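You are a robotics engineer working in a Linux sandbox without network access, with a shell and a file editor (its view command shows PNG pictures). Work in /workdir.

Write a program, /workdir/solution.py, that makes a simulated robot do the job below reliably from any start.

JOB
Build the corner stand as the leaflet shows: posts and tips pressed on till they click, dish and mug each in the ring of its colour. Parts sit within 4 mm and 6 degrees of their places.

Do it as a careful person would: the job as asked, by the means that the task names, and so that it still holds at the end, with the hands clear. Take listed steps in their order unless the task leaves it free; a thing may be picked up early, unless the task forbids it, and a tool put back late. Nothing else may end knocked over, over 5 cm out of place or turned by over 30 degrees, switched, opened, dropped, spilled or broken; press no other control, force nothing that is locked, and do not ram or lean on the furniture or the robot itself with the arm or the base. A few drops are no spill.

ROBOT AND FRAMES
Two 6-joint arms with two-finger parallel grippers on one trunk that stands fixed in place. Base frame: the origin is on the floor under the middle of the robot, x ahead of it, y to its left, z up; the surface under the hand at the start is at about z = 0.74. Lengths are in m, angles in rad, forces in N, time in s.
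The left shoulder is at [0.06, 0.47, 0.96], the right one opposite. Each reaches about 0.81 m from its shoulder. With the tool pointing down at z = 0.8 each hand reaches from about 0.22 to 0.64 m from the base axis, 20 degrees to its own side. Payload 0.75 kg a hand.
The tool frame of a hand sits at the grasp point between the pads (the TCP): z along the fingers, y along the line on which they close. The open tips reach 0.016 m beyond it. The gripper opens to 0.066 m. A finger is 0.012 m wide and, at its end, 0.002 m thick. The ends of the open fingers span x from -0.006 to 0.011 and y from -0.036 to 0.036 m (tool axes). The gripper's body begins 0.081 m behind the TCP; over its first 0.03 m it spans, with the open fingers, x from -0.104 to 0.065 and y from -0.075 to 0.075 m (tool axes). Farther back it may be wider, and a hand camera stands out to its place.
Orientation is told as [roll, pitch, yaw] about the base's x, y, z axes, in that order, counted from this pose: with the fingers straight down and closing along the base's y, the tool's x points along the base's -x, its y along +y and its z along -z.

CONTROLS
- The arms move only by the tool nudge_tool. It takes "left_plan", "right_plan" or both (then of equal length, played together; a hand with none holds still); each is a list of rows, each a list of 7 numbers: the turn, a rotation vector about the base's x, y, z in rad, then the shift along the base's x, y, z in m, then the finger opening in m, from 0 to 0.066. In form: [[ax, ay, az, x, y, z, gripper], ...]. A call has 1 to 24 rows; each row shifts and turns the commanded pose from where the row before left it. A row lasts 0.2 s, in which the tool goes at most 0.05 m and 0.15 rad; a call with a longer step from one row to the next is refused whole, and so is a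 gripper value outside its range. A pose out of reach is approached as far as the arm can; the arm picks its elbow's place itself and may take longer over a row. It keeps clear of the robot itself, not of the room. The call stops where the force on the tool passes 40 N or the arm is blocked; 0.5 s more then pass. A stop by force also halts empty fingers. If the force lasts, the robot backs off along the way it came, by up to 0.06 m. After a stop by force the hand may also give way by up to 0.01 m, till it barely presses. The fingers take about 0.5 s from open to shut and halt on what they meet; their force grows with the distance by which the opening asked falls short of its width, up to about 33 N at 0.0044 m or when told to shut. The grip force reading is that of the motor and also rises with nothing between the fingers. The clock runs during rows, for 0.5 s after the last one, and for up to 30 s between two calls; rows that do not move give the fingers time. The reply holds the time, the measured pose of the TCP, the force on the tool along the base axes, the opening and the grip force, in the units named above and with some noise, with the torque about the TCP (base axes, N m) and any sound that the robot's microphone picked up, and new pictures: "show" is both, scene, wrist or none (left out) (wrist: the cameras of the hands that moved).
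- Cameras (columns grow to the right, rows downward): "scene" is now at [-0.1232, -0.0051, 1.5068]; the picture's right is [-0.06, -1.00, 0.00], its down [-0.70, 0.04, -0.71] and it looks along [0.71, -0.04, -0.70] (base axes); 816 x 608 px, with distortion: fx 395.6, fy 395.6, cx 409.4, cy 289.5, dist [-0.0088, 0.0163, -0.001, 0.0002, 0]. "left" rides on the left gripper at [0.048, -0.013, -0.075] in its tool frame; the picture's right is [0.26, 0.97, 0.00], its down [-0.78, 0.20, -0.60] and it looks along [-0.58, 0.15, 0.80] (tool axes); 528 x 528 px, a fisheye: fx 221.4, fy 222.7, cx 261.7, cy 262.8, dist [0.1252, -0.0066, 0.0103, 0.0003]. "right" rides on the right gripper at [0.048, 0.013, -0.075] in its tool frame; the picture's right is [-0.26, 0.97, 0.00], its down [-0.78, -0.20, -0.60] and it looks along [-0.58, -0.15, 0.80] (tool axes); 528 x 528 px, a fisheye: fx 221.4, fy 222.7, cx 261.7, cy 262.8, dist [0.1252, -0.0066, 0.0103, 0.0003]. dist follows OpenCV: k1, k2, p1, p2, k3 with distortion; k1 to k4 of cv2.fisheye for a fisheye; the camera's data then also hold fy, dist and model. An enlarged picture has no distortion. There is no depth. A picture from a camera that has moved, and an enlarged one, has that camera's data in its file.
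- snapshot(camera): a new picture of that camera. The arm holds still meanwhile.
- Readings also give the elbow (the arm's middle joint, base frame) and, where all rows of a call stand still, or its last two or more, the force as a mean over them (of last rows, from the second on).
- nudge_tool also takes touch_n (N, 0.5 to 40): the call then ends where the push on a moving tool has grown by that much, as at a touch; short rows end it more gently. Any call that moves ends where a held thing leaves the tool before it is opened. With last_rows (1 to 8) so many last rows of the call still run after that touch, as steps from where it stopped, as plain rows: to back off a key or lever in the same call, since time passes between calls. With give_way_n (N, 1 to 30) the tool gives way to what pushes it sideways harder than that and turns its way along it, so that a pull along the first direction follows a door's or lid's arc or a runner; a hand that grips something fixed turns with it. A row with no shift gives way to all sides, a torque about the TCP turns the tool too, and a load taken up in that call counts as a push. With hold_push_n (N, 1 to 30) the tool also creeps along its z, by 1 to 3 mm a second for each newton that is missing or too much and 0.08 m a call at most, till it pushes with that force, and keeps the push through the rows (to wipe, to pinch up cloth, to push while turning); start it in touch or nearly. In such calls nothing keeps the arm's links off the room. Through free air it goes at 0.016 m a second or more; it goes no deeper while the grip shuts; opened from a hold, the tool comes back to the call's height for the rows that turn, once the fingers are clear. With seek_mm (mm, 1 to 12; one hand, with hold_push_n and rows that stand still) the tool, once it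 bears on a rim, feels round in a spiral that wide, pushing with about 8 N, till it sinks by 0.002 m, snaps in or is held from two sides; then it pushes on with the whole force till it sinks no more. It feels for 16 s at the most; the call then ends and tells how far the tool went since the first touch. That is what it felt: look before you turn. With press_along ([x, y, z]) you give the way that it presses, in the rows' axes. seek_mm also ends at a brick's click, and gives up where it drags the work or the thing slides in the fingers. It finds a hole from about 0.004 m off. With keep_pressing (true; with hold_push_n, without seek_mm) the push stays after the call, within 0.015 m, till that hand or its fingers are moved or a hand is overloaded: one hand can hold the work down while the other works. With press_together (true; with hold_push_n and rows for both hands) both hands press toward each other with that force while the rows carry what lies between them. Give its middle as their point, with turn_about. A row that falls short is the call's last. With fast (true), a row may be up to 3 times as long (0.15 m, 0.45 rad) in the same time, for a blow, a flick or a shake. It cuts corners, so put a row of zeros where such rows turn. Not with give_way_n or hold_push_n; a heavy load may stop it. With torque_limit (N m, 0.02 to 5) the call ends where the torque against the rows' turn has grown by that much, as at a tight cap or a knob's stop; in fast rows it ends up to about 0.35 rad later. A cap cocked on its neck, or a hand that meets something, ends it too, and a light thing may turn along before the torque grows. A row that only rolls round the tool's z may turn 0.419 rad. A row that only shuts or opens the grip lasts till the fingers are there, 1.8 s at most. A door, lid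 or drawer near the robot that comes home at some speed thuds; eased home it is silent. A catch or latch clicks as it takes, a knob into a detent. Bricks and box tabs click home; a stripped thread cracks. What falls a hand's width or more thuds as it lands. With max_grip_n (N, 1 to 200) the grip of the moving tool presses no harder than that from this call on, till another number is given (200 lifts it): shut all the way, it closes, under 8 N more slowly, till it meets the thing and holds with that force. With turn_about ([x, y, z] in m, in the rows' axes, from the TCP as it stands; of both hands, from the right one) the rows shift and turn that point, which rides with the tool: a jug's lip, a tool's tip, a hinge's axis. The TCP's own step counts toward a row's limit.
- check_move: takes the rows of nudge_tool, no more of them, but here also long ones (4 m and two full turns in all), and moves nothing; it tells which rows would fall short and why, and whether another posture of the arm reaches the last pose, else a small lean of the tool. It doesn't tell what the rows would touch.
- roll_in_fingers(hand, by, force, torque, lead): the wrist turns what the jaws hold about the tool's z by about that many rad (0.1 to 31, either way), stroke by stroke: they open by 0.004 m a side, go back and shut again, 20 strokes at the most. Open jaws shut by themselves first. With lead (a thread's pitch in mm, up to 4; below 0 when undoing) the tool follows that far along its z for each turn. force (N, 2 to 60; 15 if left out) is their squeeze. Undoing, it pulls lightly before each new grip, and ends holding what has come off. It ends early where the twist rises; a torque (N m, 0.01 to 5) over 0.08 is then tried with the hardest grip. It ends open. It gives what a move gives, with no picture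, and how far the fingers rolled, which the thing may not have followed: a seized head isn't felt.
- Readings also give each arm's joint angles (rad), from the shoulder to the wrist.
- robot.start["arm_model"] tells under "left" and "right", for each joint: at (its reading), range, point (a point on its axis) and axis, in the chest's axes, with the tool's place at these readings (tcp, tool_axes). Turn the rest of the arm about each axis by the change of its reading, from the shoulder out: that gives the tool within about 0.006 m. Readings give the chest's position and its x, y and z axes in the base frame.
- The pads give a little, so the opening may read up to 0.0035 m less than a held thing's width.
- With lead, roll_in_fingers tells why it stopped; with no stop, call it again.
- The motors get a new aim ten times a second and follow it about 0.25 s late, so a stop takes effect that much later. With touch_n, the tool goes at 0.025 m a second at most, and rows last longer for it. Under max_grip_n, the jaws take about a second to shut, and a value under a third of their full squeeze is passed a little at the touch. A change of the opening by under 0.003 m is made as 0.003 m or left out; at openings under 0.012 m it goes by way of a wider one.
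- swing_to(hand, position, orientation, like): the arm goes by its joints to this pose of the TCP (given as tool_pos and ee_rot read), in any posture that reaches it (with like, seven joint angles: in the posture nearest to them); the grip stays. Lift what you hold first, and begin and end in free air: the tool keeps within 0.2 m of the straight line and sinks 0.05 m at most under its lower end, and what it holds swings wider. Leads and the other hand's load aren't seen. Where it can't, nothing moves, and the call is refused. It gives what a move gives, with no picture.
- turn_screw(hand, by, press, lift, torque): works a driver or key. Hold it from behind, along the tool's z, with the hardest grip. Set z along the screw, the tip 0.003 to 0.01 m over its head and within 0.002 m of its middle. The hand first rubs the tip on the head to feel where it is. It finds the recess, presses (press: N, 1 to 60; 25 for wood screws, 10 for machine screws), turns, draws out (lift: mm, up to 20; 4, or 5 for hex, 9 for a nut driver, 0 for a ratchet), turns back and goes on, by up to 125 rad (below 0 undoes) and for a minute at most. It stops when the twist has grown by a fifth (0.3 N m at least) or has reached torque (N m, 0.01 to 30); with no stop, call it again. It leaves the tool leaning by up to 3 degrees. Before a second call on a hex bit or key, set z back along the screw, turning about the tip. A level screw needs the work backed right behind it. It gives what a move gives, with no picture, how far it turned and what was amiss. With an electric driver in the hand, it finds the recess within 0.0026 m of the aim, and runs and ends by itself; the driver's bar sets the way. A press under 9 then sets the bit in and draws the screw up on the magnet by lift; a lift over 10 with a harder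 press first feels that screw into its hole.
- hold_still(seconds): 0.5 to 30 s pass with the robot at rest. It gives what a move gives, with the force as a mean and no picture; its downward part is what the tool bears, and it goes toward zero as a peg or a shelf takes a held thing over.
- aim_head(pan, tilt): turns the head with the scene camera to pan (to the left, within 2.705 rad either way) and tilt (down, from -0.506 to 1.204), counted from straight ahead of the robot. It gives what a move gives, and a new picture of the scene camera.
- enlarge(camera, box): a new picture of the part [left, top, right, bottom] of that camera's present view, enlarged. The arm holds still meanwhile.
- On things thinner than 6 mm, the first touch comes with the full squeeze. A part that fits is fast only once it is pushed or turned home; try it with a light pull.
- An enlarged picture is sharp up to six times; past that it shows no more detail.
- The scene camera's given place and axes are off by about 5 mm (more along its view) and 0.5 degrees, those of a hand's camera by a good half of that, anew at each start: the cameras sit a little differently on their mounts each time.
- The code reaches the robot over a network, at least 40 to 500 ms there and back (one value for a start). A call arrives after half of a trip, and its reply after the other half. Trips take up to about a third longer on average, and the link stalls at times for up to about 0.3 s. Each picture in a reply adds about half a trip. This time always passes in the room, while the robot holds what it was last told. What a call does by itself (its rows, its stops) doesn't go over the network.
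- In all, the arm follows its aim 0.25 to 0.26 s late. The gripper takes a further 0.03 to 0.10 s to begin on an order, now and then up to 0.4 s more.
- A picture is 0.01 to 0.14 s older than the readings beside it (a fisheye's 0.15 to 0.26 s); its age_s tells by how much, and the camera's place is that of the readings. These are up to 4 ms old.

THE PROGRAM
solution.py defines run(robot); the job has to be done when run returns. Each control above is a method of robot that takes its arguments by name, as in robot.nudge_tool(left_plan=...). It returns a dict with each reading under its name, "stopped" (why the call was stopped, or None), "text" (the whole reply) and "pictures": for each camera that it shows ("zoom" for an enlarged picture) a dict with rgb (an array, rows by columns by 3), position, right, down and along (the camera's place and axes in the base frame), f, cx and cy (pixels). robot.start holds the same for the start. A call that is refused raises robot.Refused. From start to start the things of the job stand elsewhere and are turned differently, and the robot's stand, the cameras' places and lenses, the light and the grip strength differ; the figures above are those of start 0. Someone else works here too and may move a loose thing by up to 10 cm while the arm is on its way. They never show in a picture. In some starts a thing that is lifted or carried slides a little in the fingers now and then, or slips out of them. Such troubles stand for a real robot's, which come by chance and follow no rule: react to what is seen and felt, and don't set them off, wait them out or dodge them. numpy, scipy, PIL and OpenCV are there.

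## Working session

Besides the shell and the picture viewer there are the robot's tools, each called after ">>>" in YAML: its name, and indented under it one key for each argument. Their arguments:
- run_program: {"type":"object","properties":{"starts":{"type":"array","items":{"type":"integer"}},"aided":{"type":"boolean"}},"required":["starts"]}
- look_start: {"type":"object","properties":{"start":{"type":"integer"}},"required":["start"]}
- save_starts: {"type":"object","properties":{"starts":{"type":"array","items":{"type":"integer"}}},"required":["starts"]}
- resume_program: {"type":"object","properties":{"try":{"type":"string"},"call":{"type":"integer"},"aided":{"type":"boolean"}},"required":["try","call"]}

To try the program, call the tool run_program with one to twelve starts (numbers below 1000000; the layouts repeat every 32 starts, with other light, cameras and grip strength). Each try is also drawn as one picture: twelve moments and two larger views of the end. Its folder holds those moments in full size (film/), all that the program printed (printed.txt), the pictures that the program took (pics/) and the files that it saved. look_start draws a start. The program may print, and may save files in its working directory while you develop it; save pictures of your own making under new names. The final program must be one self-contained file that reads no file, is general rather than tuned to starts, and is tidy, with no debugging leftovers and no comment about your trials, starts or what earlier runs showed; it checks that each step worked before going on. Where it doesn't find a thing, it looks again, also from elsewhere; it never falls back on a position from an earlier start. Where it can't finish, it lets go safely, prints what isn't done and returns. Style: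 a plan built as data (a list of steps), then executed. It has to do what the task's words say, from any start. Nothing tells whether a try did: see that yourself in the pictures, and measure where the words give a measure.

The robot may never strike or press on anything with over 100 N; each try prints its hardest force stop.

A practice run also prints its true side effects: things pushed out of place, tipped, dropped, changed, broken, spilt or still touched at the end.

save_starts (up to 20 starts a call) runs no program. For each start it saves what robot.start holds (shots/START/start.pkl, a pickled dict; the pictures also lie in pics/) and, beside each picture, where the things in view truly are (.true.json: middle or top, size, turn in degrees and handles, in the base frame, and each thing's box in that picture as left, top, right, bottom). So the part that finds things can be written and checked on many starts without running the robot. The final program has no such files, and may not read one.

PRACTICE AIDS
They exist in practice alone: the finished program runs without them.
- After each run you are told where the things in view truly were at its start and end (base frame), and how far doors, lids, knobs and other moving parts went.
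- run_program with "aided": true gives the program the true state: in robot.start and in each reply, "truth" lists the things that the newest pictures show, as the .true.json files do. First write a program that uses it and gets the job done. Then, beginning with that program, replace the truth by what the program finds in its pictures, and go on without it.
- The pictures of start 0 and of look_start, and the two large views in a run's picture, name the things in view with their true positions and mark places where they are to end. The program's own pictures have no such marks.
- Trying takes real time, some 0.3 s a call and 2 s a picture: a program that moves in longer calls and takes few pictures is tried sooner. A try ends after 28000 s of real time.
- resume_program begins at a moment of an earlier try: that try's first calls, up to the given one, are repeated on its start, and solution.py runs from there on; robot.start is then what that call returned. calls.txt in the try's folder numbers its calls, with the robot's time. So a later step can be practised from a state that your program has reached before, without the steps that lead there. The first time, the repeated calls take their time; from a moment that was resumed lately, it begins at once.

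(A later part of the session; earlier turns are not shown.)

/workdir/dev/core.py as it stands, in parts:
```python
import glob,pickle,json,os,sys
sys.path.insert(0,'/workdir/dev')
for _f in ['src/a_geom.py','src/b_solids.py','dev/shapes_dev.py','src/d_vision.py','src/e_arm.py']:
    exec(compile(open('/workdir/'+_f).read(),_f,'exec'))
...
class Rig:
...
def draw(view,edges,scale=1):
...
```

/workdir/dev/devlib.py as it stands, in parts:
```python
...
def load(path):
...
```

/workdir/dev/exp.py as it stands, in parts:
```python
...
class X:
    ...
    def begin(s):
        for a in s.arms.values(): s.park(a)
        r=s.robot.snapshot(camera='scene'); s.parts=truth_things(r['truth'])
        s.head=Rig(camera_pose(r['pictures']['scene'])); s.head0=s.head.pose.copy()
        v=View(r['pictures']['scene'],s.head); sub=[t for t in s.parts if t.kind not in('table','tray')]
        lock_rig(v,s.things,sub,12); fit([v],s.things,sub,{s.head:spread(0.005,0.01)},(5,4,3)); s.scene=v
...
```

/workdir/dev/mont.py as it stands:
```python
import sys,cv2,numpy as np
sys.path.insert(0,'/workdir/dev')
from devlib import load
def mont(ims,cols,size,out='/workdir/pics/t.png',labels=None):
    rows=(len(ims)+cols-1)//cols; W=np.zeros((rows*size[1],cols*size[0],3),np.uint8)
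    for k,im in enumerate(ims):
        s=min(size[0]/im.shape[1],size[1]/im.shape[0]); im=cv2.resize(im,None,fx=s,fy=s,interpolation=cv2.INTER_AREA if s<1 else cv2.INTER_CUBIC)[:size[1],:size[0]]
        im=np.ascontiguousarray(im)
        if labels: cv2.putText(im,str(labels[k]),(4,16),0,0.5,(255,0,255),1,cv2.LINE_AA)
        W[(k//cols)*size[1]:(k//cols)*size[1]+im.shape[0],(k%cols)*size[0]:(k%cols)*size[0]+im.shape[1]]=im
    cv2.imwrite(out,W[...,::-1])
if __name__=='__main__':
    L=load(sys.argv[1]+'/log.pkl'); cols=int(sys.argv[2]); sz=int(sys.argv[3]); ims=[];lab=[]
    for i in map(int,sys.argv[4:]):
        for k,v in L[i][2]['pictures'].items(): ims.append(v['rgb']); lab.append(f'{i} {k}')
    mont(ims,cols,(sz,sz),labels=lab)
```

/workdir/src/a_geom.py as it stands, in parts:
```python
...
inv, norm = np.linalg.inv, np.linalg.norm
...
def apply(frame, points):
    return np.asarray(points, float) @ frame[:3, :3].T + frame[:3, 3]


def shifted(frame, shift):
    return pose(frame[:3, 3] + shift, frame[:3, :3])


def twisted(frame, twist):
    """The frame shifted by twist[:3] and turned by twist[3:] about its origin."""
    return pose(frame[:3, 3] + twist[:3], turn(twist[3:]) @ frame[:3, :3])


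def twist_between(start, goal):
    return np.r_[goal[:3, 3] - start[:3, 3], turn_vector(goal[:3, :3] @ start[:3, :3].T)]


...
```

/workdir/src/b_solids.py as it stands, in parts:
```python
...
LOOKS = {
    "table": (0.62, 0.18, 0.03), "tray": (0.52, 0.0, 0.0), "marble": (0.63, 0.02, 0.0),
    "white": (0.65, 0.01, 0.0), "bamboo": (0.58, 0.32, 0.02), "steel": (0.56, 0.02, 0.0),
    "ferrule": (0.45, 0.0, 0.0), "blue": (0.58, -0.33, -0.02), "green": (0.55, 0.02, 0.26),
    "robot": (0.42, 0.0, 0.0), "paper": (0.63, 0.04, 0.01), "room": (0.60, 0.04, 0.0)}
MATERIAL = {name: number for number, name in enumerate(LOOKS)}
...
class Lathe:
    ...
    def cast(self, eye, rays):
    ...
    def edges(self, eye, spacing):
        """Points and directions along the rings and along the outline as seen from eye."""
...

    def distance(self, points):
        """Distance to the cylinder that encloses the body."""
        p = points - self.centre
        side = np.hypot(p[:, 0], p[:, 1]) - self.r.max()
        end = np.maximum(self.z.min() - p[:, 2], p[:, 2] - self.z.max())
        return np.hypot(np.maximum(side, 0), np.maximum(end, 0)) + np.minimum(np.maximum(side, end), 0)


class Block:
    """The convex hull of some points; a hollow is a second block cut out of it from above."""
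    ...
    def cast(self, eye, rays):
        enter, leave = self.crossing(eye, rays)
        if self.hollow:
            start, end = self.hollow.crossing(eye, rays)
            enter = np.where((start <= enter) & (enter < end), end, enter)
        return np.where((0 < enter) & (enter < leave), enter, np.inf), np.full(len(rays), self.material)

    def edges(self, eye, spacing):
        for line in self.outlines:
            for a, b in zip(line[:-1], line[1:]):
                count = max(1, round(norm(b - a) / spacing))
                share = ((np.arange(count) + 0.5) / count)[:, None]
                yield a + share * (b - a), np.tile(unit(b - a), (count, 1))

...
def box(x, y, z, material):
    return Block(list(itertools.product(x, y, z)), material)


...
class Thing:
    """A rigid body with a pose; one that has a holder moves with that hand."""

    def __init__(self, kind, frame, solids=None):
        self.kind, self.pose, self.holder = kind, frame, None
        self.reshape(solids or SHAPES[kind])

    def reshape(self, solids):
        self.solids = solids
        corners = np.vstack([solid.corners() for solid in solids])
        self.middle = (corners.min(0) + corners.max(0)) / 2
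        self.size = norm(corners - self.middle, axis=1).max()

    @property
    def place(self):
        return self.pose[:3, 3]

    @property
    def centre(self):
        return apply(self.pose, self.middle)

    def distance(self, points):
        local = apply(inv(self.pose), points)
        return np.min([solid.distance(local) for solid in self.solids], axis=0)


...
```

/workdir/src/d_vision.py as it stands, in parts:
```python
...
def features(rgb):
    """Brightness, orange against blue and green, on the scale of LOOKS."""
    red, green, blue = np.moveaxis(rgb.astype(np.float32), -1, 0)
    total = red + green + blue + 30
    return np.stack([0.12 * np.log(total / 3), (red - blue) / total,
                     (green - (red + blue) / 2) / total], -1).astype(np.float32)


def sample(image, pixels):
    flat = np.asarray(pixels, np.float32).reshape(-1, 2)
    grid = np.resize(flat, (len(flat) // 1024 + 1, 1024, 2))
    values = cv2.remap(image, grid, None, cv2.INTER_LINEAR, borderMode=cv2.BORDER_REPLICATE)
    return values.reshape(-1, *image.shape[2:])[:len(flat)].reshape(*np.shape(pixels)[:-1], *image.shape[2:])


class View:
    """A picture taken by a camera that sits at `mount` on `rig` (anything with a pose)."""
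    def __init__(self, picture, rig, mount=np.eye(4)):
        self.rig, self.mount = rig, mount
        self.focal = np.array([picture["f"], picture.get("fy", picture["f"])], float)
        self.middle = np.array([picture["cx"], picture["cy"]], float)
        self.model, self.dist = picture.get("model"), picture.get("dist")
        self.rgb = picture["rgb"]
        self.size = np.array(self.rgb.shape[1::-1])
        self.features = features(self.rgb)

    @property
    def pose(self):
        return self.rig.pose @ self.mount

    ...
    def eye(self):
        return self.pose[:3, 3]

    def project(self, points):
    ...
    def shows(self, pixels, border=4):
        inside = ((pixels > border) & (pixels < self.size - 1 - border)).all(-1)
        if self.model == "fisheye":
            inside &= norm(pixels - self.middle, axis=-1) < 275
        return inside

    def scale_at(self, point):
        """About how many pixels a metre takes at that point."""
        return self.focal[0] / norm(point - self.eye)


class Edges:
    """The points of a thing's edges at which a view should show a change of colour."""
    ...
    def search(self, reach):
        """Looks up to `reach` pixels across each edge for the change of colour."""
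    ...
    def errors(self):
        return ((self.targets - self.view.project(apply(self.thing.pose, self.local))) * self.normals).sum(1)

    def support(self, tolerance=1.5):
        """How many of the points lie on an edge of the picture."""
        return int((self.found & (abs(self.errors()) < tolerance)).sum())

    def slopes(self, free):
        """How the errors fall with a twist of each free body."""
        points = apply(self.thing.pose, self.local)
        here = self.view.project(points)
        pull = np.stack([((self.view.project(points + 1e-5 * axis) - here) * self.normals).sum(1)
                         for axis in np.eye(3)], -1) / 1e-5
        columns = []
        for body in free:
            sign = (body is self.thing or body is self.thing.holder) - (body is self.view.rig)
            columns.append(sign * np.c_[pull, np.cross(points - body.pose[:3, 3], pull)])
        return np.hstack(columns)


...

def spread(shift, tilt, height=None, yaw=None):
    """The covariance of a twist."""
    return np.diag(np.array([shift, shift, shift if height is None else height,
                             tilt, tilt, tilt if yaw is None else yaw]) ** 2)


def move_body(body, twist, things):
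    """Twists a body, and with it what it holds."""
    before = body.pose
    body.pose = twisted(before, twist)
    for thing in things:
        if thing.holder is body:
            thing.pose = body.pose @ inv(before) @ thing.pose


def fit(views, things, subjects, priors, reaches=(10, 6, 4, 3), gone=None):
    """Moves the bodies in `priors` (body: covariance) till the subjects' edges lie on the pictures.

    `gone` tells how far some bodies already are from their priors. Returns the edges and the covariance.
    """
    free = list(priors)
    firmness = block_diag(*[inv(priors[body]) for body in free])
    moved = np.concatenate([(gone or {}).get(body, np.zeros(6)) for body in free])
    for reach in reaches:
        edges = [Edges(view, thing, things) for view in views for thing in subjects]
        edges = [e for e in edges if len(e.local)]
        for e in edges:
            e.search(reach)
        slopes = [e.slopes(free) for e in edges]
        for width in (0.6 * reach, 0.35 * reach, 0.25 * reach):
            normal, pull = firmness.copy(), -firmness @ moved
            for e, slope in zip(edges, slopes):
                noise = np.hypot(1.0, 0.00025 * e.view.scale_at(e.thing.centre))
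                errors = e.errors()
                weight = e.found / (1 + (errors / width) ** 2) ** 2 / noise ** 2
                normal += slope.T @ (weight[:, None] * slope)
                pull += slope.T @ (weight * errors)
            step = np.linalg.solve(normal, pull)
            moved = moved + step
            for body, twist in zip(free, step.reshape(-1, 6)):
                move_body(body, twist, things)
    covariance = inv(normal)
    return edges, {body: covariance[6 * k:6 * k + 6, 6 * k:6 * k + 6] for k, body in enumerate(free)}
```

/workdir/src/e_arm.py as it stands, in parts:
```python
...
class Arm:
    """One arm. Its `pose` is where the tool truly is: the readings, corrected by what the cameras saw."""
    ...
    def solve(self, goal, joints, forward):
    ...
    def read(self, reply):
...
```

View /workdir/pics/t.png

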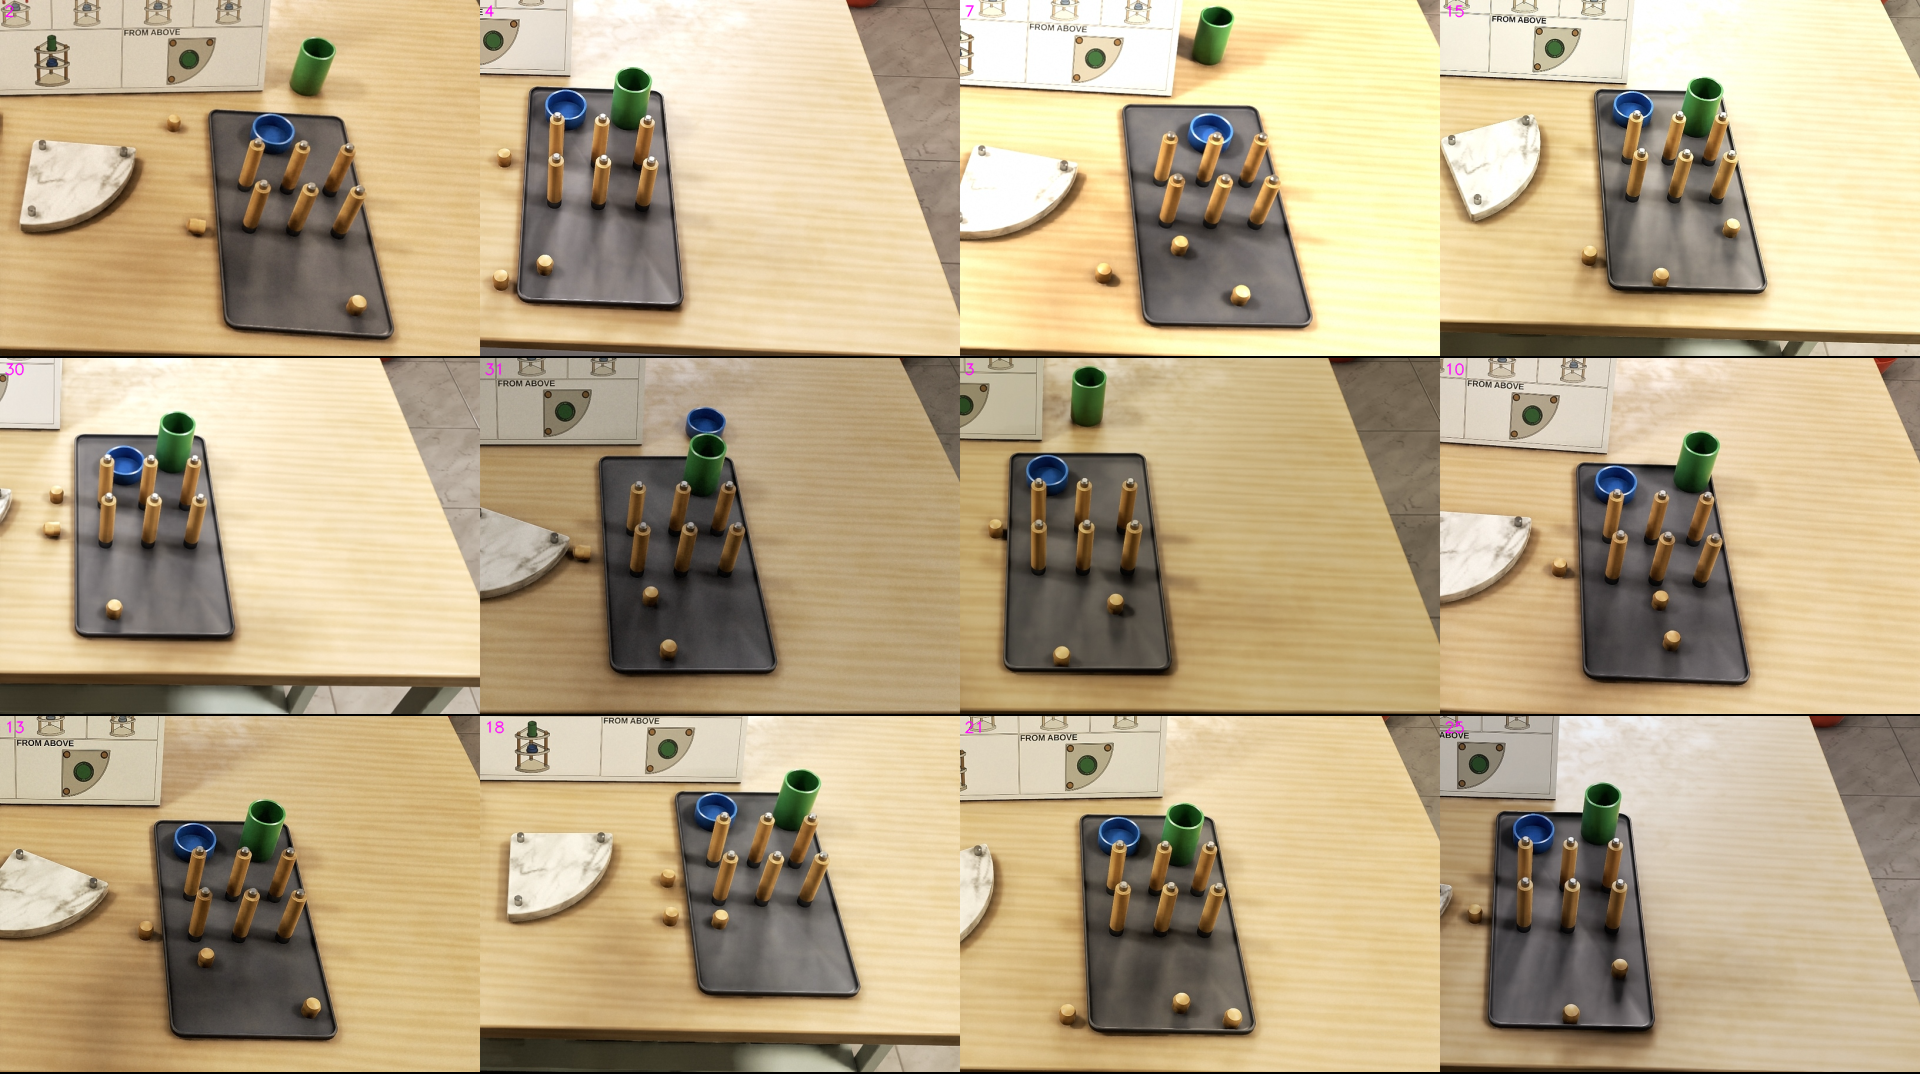

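```bash
cd /workdir && python3 - <<'E'
import sys; sys.path.insert(0,'dev')
from core import *
ims=[];lab=[]
for s in [31,7,3,30]:
    L=load(f'runs/014_start{s}/log.pkl')
    rgb=L[5][2]['pictures']['zoom']['rgb']; f=features(cv2.GaussianBlur(rgb,(0,0),1.2))
    g=lambda a,lo,hi: np.repeat((np.clip((a-lo)/(hi-lo),0,1)*255).astype(np.uint8)[...,None],3,2)
    ims+=[rgb,g(f[...,1],-0.05,0.5)]; lab+=[s,'orange']
mont(ims,4,(480,358),labels=lab)
E
```

```text
(no output)
```

View /workdir/pics/t.png

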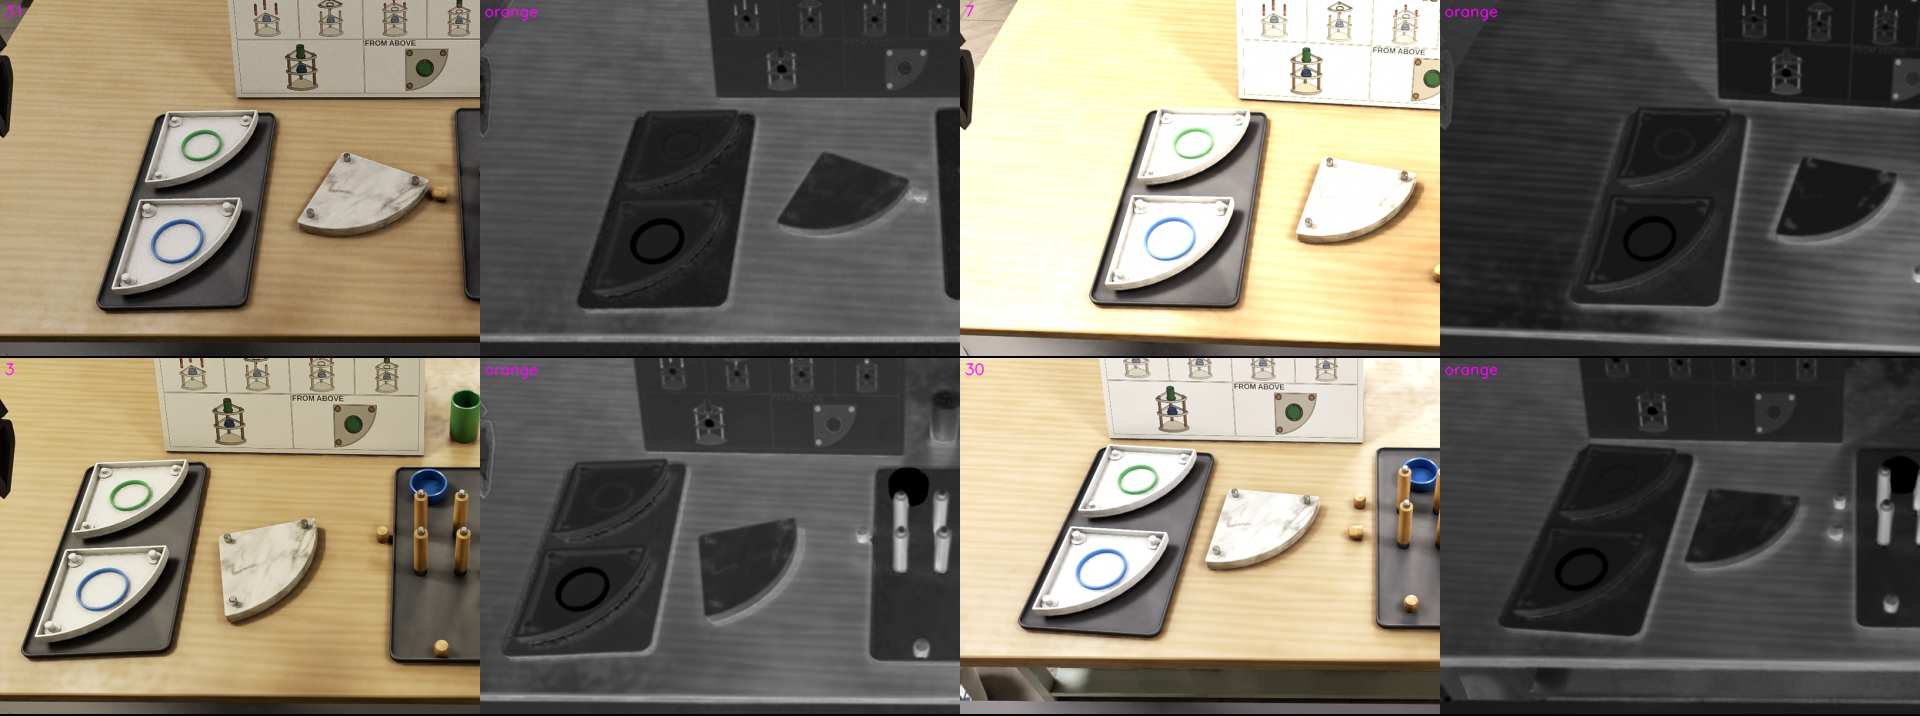

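```bash
cd /workdir && python3 - <<'E'
import sys; sys.path.insert(0,'dev')
from core import *
ims=[];lab=[]
for s in [31,7]:
    L=load(f'runs/014_start{s}/log.pkl')
    class R: start=L[0][2]
    for h,i in (('left',11),('left',14),('right',21)):
        a=Arm(R,h); r=L[i][2]; v=View(r['pictures'][h],Rig(np.eye(4)),a.mount); gap=r[h+'_finger_gap']
        im=cv2.resize(v.rgb,None,fx=2,fy=2,interpolation=cv2.INTER_CUBIC); im=(255*(im/255)**0.6).astype(np.uint8)
        for sg in (-1,1):
            for p in ([-0.006,sg*gap/2,0.016],[0.006,sg*gap/2,0.016],[0.006,sg*(gap/2+0.002),0.016],[0.011,sg*gap/2,0.0],[0.011,sg*(gap/2+0.006),0.0]):
                u=(v.project(np.array(p))+0.5)*2-0.5; cv2.circle(im,(int(u[0]),int(u[1])),2,(255,0,0),-1)
        ims.append(im[340:740,230:830]); lab.append(f'{s} {h} {gap}')
mont(ims,3,(600,400),labels=lab)
E
```

```text
Traceback (most recent call last):
  File "<stdin>", line 8, in <module>
KeyError: 'left_finger_gap'
```

View /workdir/pics/t.png

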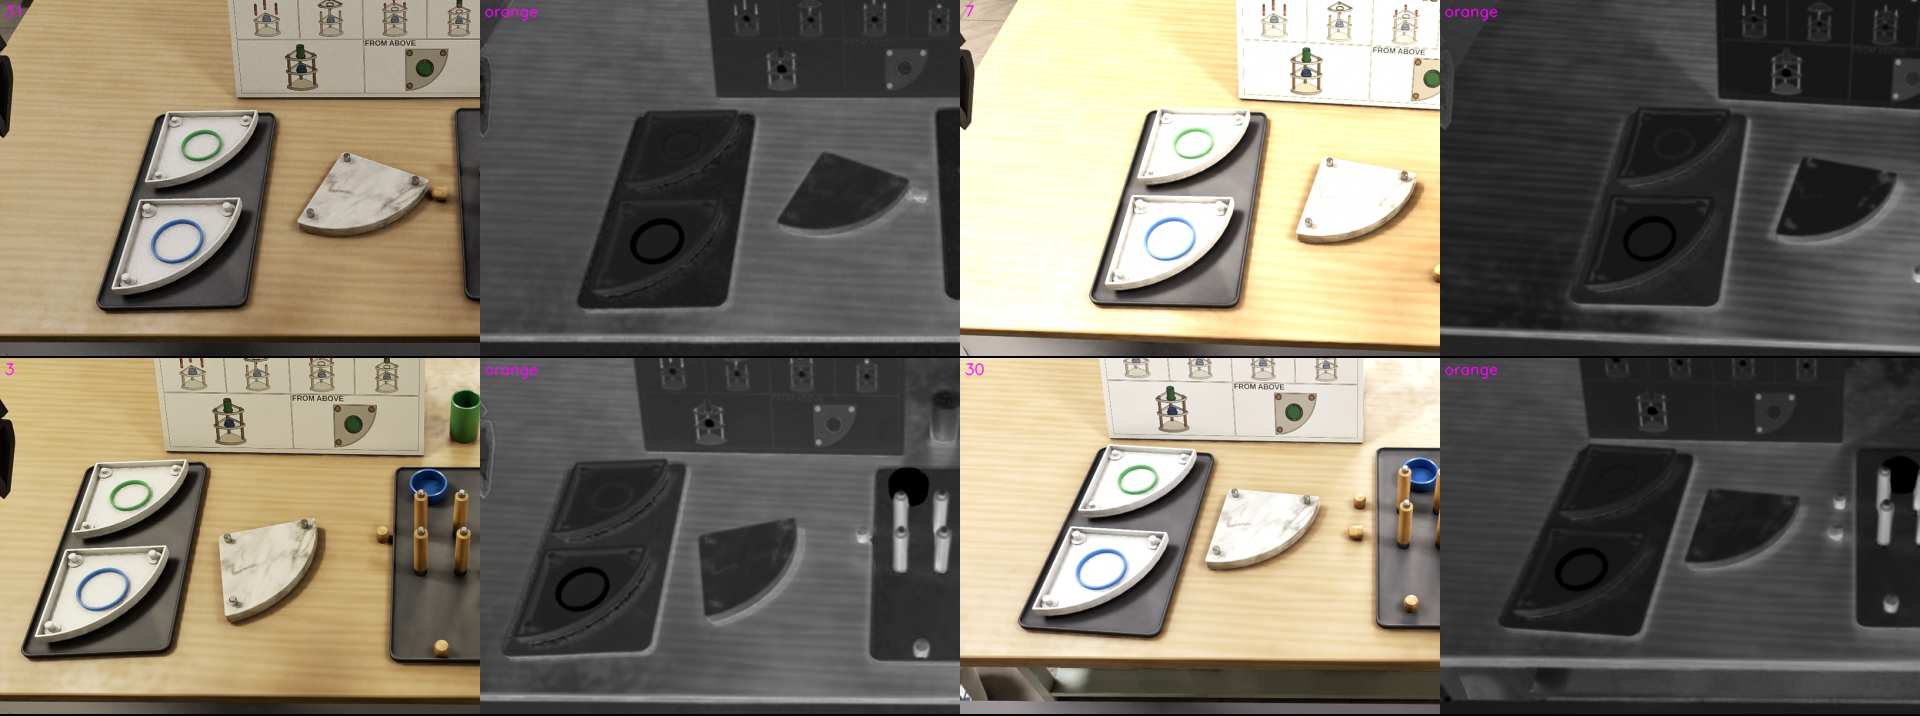

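```bash
cd /workdir && python3 - <<'E'
import sys; sys.path.insert(0,'dev')
from core import *
ims=[];lab=[]
for s in [31,7]:
    L=load(f'runs/014_start{s}/log.pkl')
    class R: start=L[0][2]
    for h,i in (('left',11),('left',14),('right',21)):
        a=Arm(R,h); r=L[i][2]; v=View(r['pictures'][h],Rig(np.eye(4)),a.mount); gap=L[i-1][2][h+'_finger_gap']
        im=cv2.resize(v.rgb,None,fx=2,fy=2,interpolation=cv2.INTER_CUBIC); im=(255*(im/255)**0.6).astype(np.uint8)
        for sg in (-1,1):
            for p in ([-0.006,sg*gap/2,0.016],[0.006,sg*gap/2,0.016],[0.006,sg*(gap/2+0.002),0.016],[0.011,sg*gap/2,0.0],[0.011,sg*(gap/2+0.006),0.0]):
                u=(v.project(np.array(p))+0.5)*2-0.5; cv2.circle(im,(int(u[0]),int(u[1])),2,(255,0,0),-1)
        ims.append(im[340:740,230:830]); lab.append(f'{s} {h} {gap}')
mont(ims,3,(500,334),labels=lab)
E
```

```text
(no output)
```

View /workdir/pics/t.png

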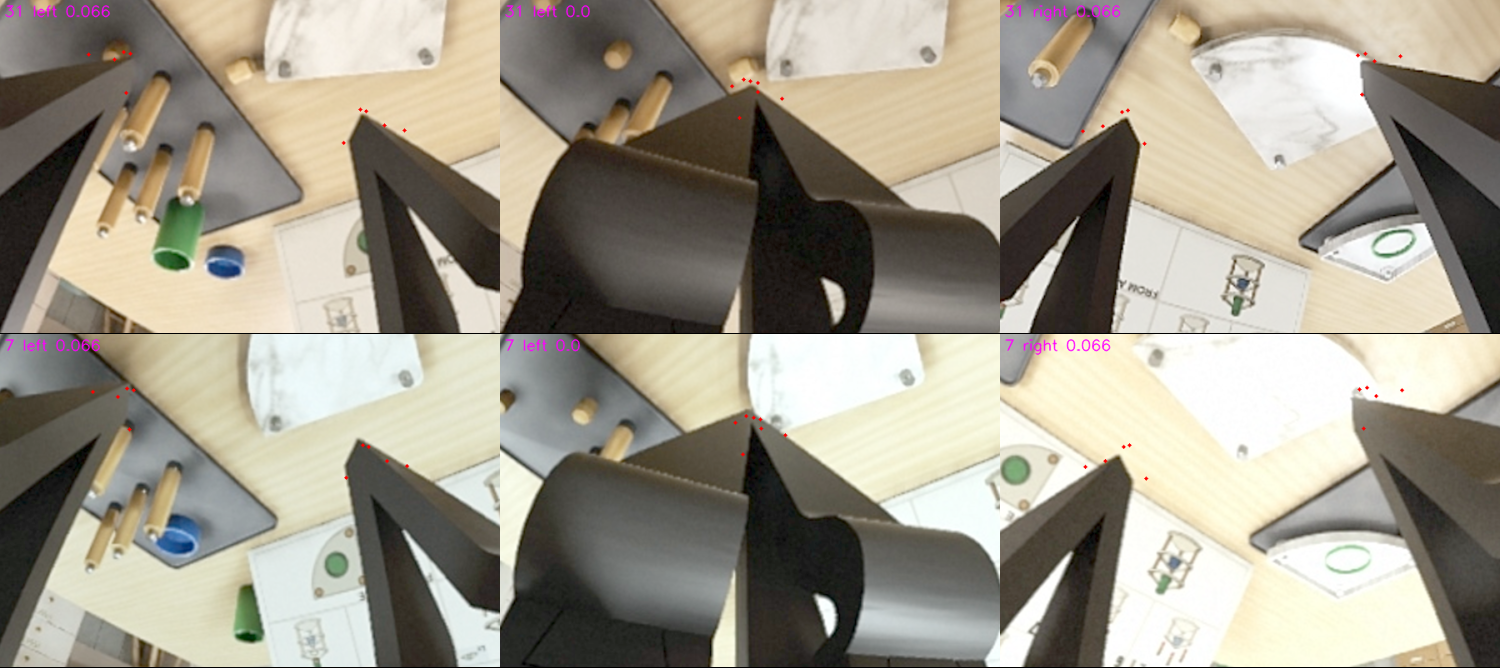

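```bash
cd /workdir && python3 - <<'E'
s=open('src/b_solids.py').read()
s=s.replace('''"robot": (0.42, 0.0, 0.0), "paper"''','''"robot": (0.42, 0.0, 0.0), "finger": (0.45, 0.04, 0.0), "paper"''')
open('src/b_solids.py','w').write(s)
E
cat > dev/t7.py <<'E'
import sys; sys.path.insert(0,'/workdir/dev')
from core import *
from scipy.optimize import least_squares
def corners(P,gap,s):
    zt,x0,x1,y0,y1,X0,X1,Y0,Y1=P
    return np.array([[X1,s*(gap/2+Y1),-0.02],[x1,s*(gap/2+y1),zt],[x1,s*(gap/2+y0),zt],[x0,s*(gap/2+y0),zt],[X0,s*(gap/2+Y0),-0.02],[x0,s*(gap/2+y1),zt],[X0,s*(gap/2+Y1),-0.02],[X1,s*(gap/2+Y0),-0.02]])
def tips(P,gap):
    return Thing('f',np.eye(4),[Block(corners(P,gap,s),'finger',[corners(P,gap,s)[:5]]) for s in(-1,1)])
back=Thing('b',np.eye(4),[box((-5,5),(-5,5),(0.3,0.4),'paper')])
cams=[]
for s in range(32):
    st=pickle.load(open(f'/workdir/shots/{s}/start.pkl','rb'))
    class R: start=st
    L=load(f'/workdir/runs/014_start{s}/log.pkl') if os.path.exists(f'/workdir/runs/014_start{s}') else None
    for h,ii in(('left',(8,11,14)),('right',(18,21,24))):
        a=Arm(R,h); rig=Rig(a.mount.copy()); pics=[(View(st['pictures'][h],rig),0.066)]
        if L: pics+=[(View(L[i][2]['pictures'][h],rig),L[i-1][2][h+'_finger_gap']) for i in ii]
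        cams.append((s,h,a.mount,rig,pics))
P=np.array([0.015,-0.005,0.005,0,0.002,-0.017,0.017,0.004,0.015])
for rd,reach in enumerate((10,8,6,4,3,3,3)):
    H=np.eye(9)/0.003**2; g=np.zeros(9); tot=[0,0]
    for s,h,m0,rig,pics in cams:
        Js=[];Jg=[];W=[];er=[]
        for v,gap in pics:
            t=tips(P,gap); e=Edges(v,t,[t,back],3)
            if not len(e.local): continue
            e.search(reach); base=v.project(e.local); cols=[]
            sp=max(3/v.scale_at(t.centre),0.0006); P0=np.vstack([p for so in t.solids for p,_ in so.edges(v.eye,sp)]); idx=[norm(P0-l,axis=1).argmin() for l in e.local]
            for k in range(9):
                P1=np.vstack([p for so in tips(P+1e-6*np.eye(9)[k],gap).solids for p,_ in so.edges(v.eye,sp)])
                cols.append(((v.project(P1[idx])-base)*e.normals).sum(1)/1e-6 if len(P1)==len(P0) else 0*base[:,0])
            r=e.errors(); Jg.append(np.array(cols).T); Js.append(e.slopes([rig])); er.append(r); W.append(e.found/(1+(r/(0.4*reach))**2)**2); tot[0]+=len(r); tot[1]+=e.support(1.0)
        Js,Jg,w,er=np.vstack(Js),np.vstack(Jg),np.concatenate(W),np.concatenate(er)
        F=inv(spread(0.003,0.004))*4; A=Js.T@(w[:,None]*Js)+F; b=Js.T@(w*er)-F@twist_between(m0,rig.pose); B=Js.T@(w[:,None]*Jg); Ai=inv(A)
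        H+=Jg.T@(w[:,None]*Jg)-B.T@Ai@B; g+=Jg.T@(w*er)-B.T@Ai@b; rig.u=(Ai@b,Ai@B)
    st=np.linalg.solve(H,g); P=P+st
    for c in cams: c[3].pose=twisted(c[3].pose,c[3].u[0]-c[3].u[1]@st)
    print(rd,tot,(P*1e3).round(2))
T=np.array([np.r_[m0[:3,:3].T@twist_between(m0,rig.pose)[:3]*1e3,twist_between(m0,rig.pose)[3:]*57.3] for s,h,m0,rig,pics in cams if len(pics)>1])
print(T.mean(0),T.std(0)); print(T[:8].round(1))
ims=[]
for s,h,m0,rig,pics in cams:
    if s in(7,31) :
        v,gap=pics[2]; t=tips(P,gap); e=Edges(v,t,[t,back],3); e.search(3); ims.append(draw(v,[e],2)[340:740,230:830])
mont(ims,4,(450,300))
E
python3 dev/t7.py
```

```text
0 [18822, 2191] [ 14.61  -2.17   7.53   0.05   0.95 -15.34  16.32   4.23  15.68]
1 [18515, 8691] [ 15.84  -1.86   8.2    0.5    0.57 -14.61  16.02   4.04  15.45]
2 [18766, 14839] [ 15.31  -1.38   8.53   0.28   0.71 -13.65  16.08   3.54  15.11]
3 [18555, 15603] [ 13.73  -0.56   9.1   -0.23   0.69 -12.27  16.15   2.86  14.77]
4 [17913, 15360] [ 12.61   0.07   9.54  -0.65   0.67 -11.29  16.23   2.36  14.58]
5 [17489, 15197] [ 11.65   0.51   9.84  -0.94   0.65 -10.53  16.23   1.99  14.41]
6 [17079, 14932] [ 11.44   0.48   9.76  -1.04   0.65 -10.53  16.08   1.9   14.4 ]
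[ 0.5468 -0.028  -0.6433  0.0178  0.0118 -0.0582] [1.2033 1.8231 2.9313 0.1471 0.0537 0.2709]
[[ 2.9 -1.7 -3.1  0.1  0.  -0.4]
 [ 0.4 -1.3 -0.1 -0.1 -0.1  0.1]
 [-0.3  1.1  0.   0.1 -0.1 -0.2]
 [ 0.3 -0.9 -2.5 -0.   0.1 -0.1]
 [ 0.   1.3 -5.5  0.1 -0.  -0.2]
 [-1.3 -0.9 -1.5  0.4 -0.  -0.8]
 [ 2.4  1.2 -3.2  0.  -0.  -0.1]
 [ 0.4 -3.8  3.7 -0.1  0.1  0.3]]
```

View /workdir/pics/t.png

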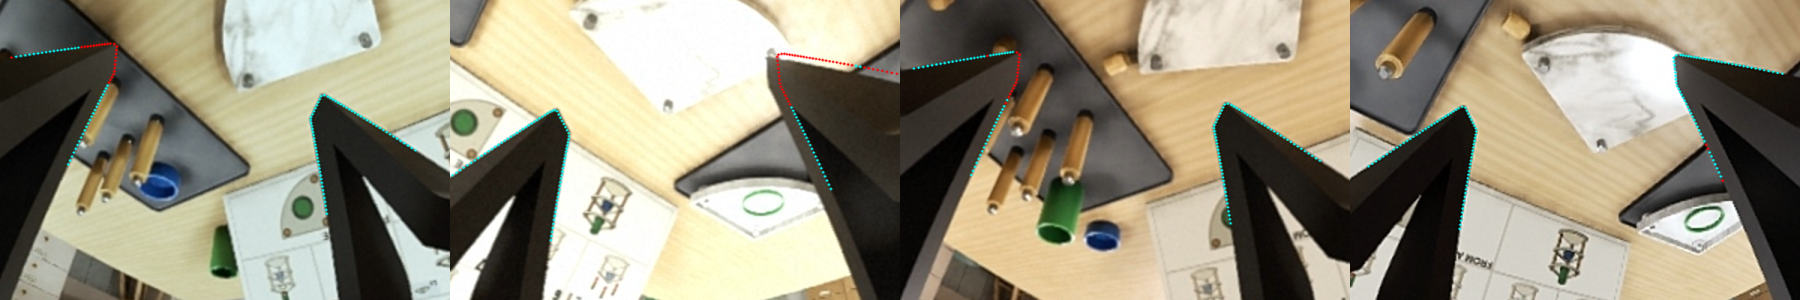

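```bash
cd /workdir && python3 - <<'E'
s=open('src/d_vision.py').read()
i=s.index('    def slopes(self, free):'); j=s.index('def spread(')
s=s[:i]+'''    def contrast(self, pixels, blur, some=slice(None)):
        """For each set of places of the points: how much of the change of colour is there, 1 at best."""
        image, across, change = self.view.blurred(blur), 2 * blur * self.normals[some], self.change[some]
        rise = ((sample(image, pixels + across) - sample(image, pixels - across)) * change).sum(-1)
        return np.clip(2 * rise / (change ** 2).sum(-1), -0.5, 1).mean(-1)

    def motion(self, body):
        """How the points move in the picture with a twist of a body."""
        points = apply(self.thing.pose, self.local)
        here = self.view.project(points)
        shift = np.stack([self.view.project(points + 1e-5 * axis) - here for axis in np.eye(3)], -1) / 1e-5
        sign = self.thing.moves_with(body) - (body is self.view.rig)
        return sign * np.concatenate([shift, np.cross((points - body.pose[:3, 3])[:, None], shift)], -1)

    def slopes(self, free):
        """How the errors fall with a twist of each free body."""
        return np.hstack([np.einsum("ij,ijk->ik", self.normals, self.motion(body)) for body in free])


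def all_edges(views, things, subjects, spacing=5.0):
    edges = [Edges(view, thing, things, spacing) for view in views for thing in subjects]
    return [e for e in edges if len(e.local)]


def hunt(views, things, subjects, body, covariance):
    """Tries many likely twists of a body, and applies the one that lays the edges best on the pictures."""
    edges = all_edges(views, things, subjects)
    if not edges:
        return np.zeros(6)
    some = slice(None, None, sum(len(e.local) for e in edges) // 200 + 1)
    root = np.linalg.cholesky(covariance)
    motions = [e.motion(body)[some] @ root for e in edges]
    shares = np.array([len(m) for m in motions]) / sum(len(m) for m in motions)
    random, best = np.random.default_rng(0), np.zeros((1, 6))
    for width, count in ((1.3, 4000), (0.45, 2000), (0.2, 1000), (0.1, 1000)):
        tries = np.vstack([best, np.resize(best, (count, 6)) + width * random.standard_normal((count, 6))])
        score = -0.004 * (tries ** 2).sum(1)
        for e, motion, share in zip(edges, motions, shares):
            blur = int(np.clip(width * np.median(norm(motion, axis=(1, 2))) / 5, 1, 6))
            score += share * e.contrast(e.pixels[some] + np.einsum("ijk,nk->nij", motion, tries), blur, some)
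        best = tries[np.argsort(-score)[:25]]
    move_body(body, root @ best[0], things)
    return root @ best[0]


def scan(view, kind, attitudes, floors, within):
    """Poses, best first, at which a thing resting on one of the floors would fit the picture."""
    pixels = np.mgrid[0:view.size[0]:3, 0:view.size[1]:3].reshape(2, -1).T
    rays = view.rays(pixels)
    depth, material, _ = cast(floors, view.eye, rays)
    spots = view.eye + rays * np.minimum(depth, 9)[:, None]
    usable = np.flatnonzero(view.shows(pixels) & within(spots))
    patches = np.c_[pixels // (0.3 * view.focal), material][usable]
    found = []
    for patch in np.unique(patches, axis=0):
        places = spots[usable[(patches == patch).all(1)]]
        middle = places.mean(0)
        backdrop = Thing("floor", pose(middle), [box((-2, 2), (-2, 2), (-0.02, 0), list(LOOKS)[int(patch[2])])])
        for attitude in attitudes:
            thing = Thing(kind, pose(middle) @ attitude)
            edges = Edges(view, thing, [thing, backdrop])
            if len(edges.local) < 10:
                continue
            points, shifts = apply(thing.pose, edges.local), places - middle
            for count, keep in ((10, len(shifts) // 25 + 10), (60, 60)):
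                some = slice(None, None, max(1, len(points) // count))
                scores = edges.contrast(view.project(points[some] + shifts[:, None]), 1, some)
                order = np.argsort(-scores)[:keep]
                shifts, scores = shifts[order], scores[order]
            found += [(score, shifted(thing.pose, shift)) for score, shift in zip(scores, shifts)]
    return sorted(found, key=lambda item: -item[0])


'''+s[j:]
s=s.replace('''        self.features = features(self.rgb)
''','''        self.features, self.blurs = features(self.rgb), {}
''').replace('''    def scale_at(self, point):''','''    def blurred(self, blur):
        if blur not in self.blurs:
            self.blurs[blur] = cv2.GaussianBlur(self.features, (0, 0), blur)
        return self.blurs[blur]

    def scale_at(self, point):''')
s=s.replace('''        edges = [Edges(view, thing, things) for view in views for thing in subjects]
        edges = [e for e in edges if len(e.local)]
        for e in edges:''','''        edges = all_edges(views, things, subjects)
        for e in edges:''')
s=s.replace('''        if thing.holder is body:
            thing.pose''','''        if thing is not body and thing.moves_with(body):
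            thing.pose''')
open('src/d_vision.py','w').write(s)
s=open('src/b_solids.py').read()
s=s.replace('''    """A rigid body with a pose; one that has a holder moves with that hand."""''','''    """A rigid body with a pose; it moves with its holder, a hand or the part that it sits on."""''')
s=s.replace('''        self.middle = (corners.min(0) + corners.max(0)) / 2
''','''        self.low, self.high = corners.min(0), corners.max(0)
        self.middle = (self.low + self.high) / 2
''')
s=s.replace('''    def distance(self, points):
        local = apply(inv(self.pose), points)
        return np.min([solid.distance(local) for solid in self.solids], axis=0)
''','''    def moves_with(self, body):
        return body is self or (self.holder is not None and self.holder.moves_with(body))

    def distance(self, points, limit=0.03):
        """How far each point is from the thing, up to a limit."""
        local = apply(inv(self.pose), points)
        near = ((local > self.low - limit) & (local < self.high + limit)).all(-1)
        result = np.full(near.shape, limit)
        if near.any():
            result[near] = np.min([solid.distance(local[near]) for solid in self.solids], axis=0)
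        return np.minimum(result, limit)
''')
open('src/b_solids.py','w').write(s)
s=open('dev/t7.py').read()
s=s.replace("(8,11,14)","(8,11)").replace("(18,21,24)","(18,21)")
s=s.replace("P=np.array([0.015,-0.005,0.005,0,0.002,-0.017,0.017,0.004,0.015])","P=np.array([15.5,-1.9,8.2,0.5,1.5,-14.6,16,4,15.4])*1e-3")
s=s.replace("for rd,reach in enumerate((10,8,6,4,3,3,3)):\n    H=np.eye(9)/0.003**2;","for rd,reach in enumerate((4,4,3,3,3,3,3)):\n    H=np.diag(1/np.array([1e-6]+[0.003]*8)**2)\n    if rd in(0,3):\n        for s,h,m0,rig,pics in cams: rig.pose=m0.copy(); t=tips(P,0.066); hunt([v for v,g in pics],[t,back],[t],rig,spread(0.003,0.004))\n    pass;")
s=s.replace("if len(pics)>1])","])")
s=s.replace("    print(rd,tot","    mean=np.mean([c[3].pose[:3,3]-c[2][:3,3] for c in cams],0); P[[1,2,5,6]]-=mean[0]; P[[3,4,7,8]]+=0\n    print(rd,(mean*1e3).round(2),tot")
open('dev/t7.py','w').write(s)
E
time python3 dev/t7.py
```

```text
0 [-0.    0.34  0.18] [16540, 12954] [ 15.5   -1.5    8.24   0.48   2.24 -13.68  15.62   3.68  16.98]
1 [0.   0.33 0.19] [16524, 15599] [ 15.5   -1.48   8.21   0.48   2.33 -13.72  15.57   3.7   17.08]
2 [0.   0.33 0.17] [16644, 15840] [ 15.5   -1.49   8.2    0.5    2.36 -13.75  15.56   3.72  17.08]
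3 [-0.    0.45  0.15] [16626, 13372] [ 15.5   -1.47   8.24   0.47   2.25 -13.75  15.59   3.71  17.  ]
4 [0.   0.44 0.17] [16534, 15579] [ 15.5   -1.49   8.21   0.5    2.33 -13.77  15.57   3.73  17.06]
5 [-0.    0.44  0.2 ] [16612, 15743] [ 15.5   -1.48   8.23   0.49   2.32 -13.75  15.59   3.72  17.01]
6 [0.   0.44 0.14] [16602, 15752] [ 15.5   -1.52   8.2    0.52   2.35 -13.78  15.56   3.74  17.04]
[ 0.4606 -0.1152  0.0865 -0.0038  0.001  -0.0274] [1.5681 1.4303 3.0161 0.1047 0.0419 0.2164]
[[ 0.7  1.  -2.7 -0.1  0.   0.2]
 [-1.7 -0.4  0.1  0.  -0.  -0. ]
 [ 0.6 -1.7  0.5  0.1 -0.  -0.2]
 [-0.2 -1.6 -3.1  0.1  0.  -0.2]
 [ 2.5 -2.  -3.7  0.1  0.  -0.4]
 [ 1.  -1.7 -0.5 -0.1 -0.1  0.1]
 [-0.8  0.8 -0.3  0.2 -0.1 -0.3]
 [ 0.9 -1.2 -2.9 -0.   0.1 -0. ]]
real	0m17.433s
user	0m15.924s
sys	0m2.242s
```

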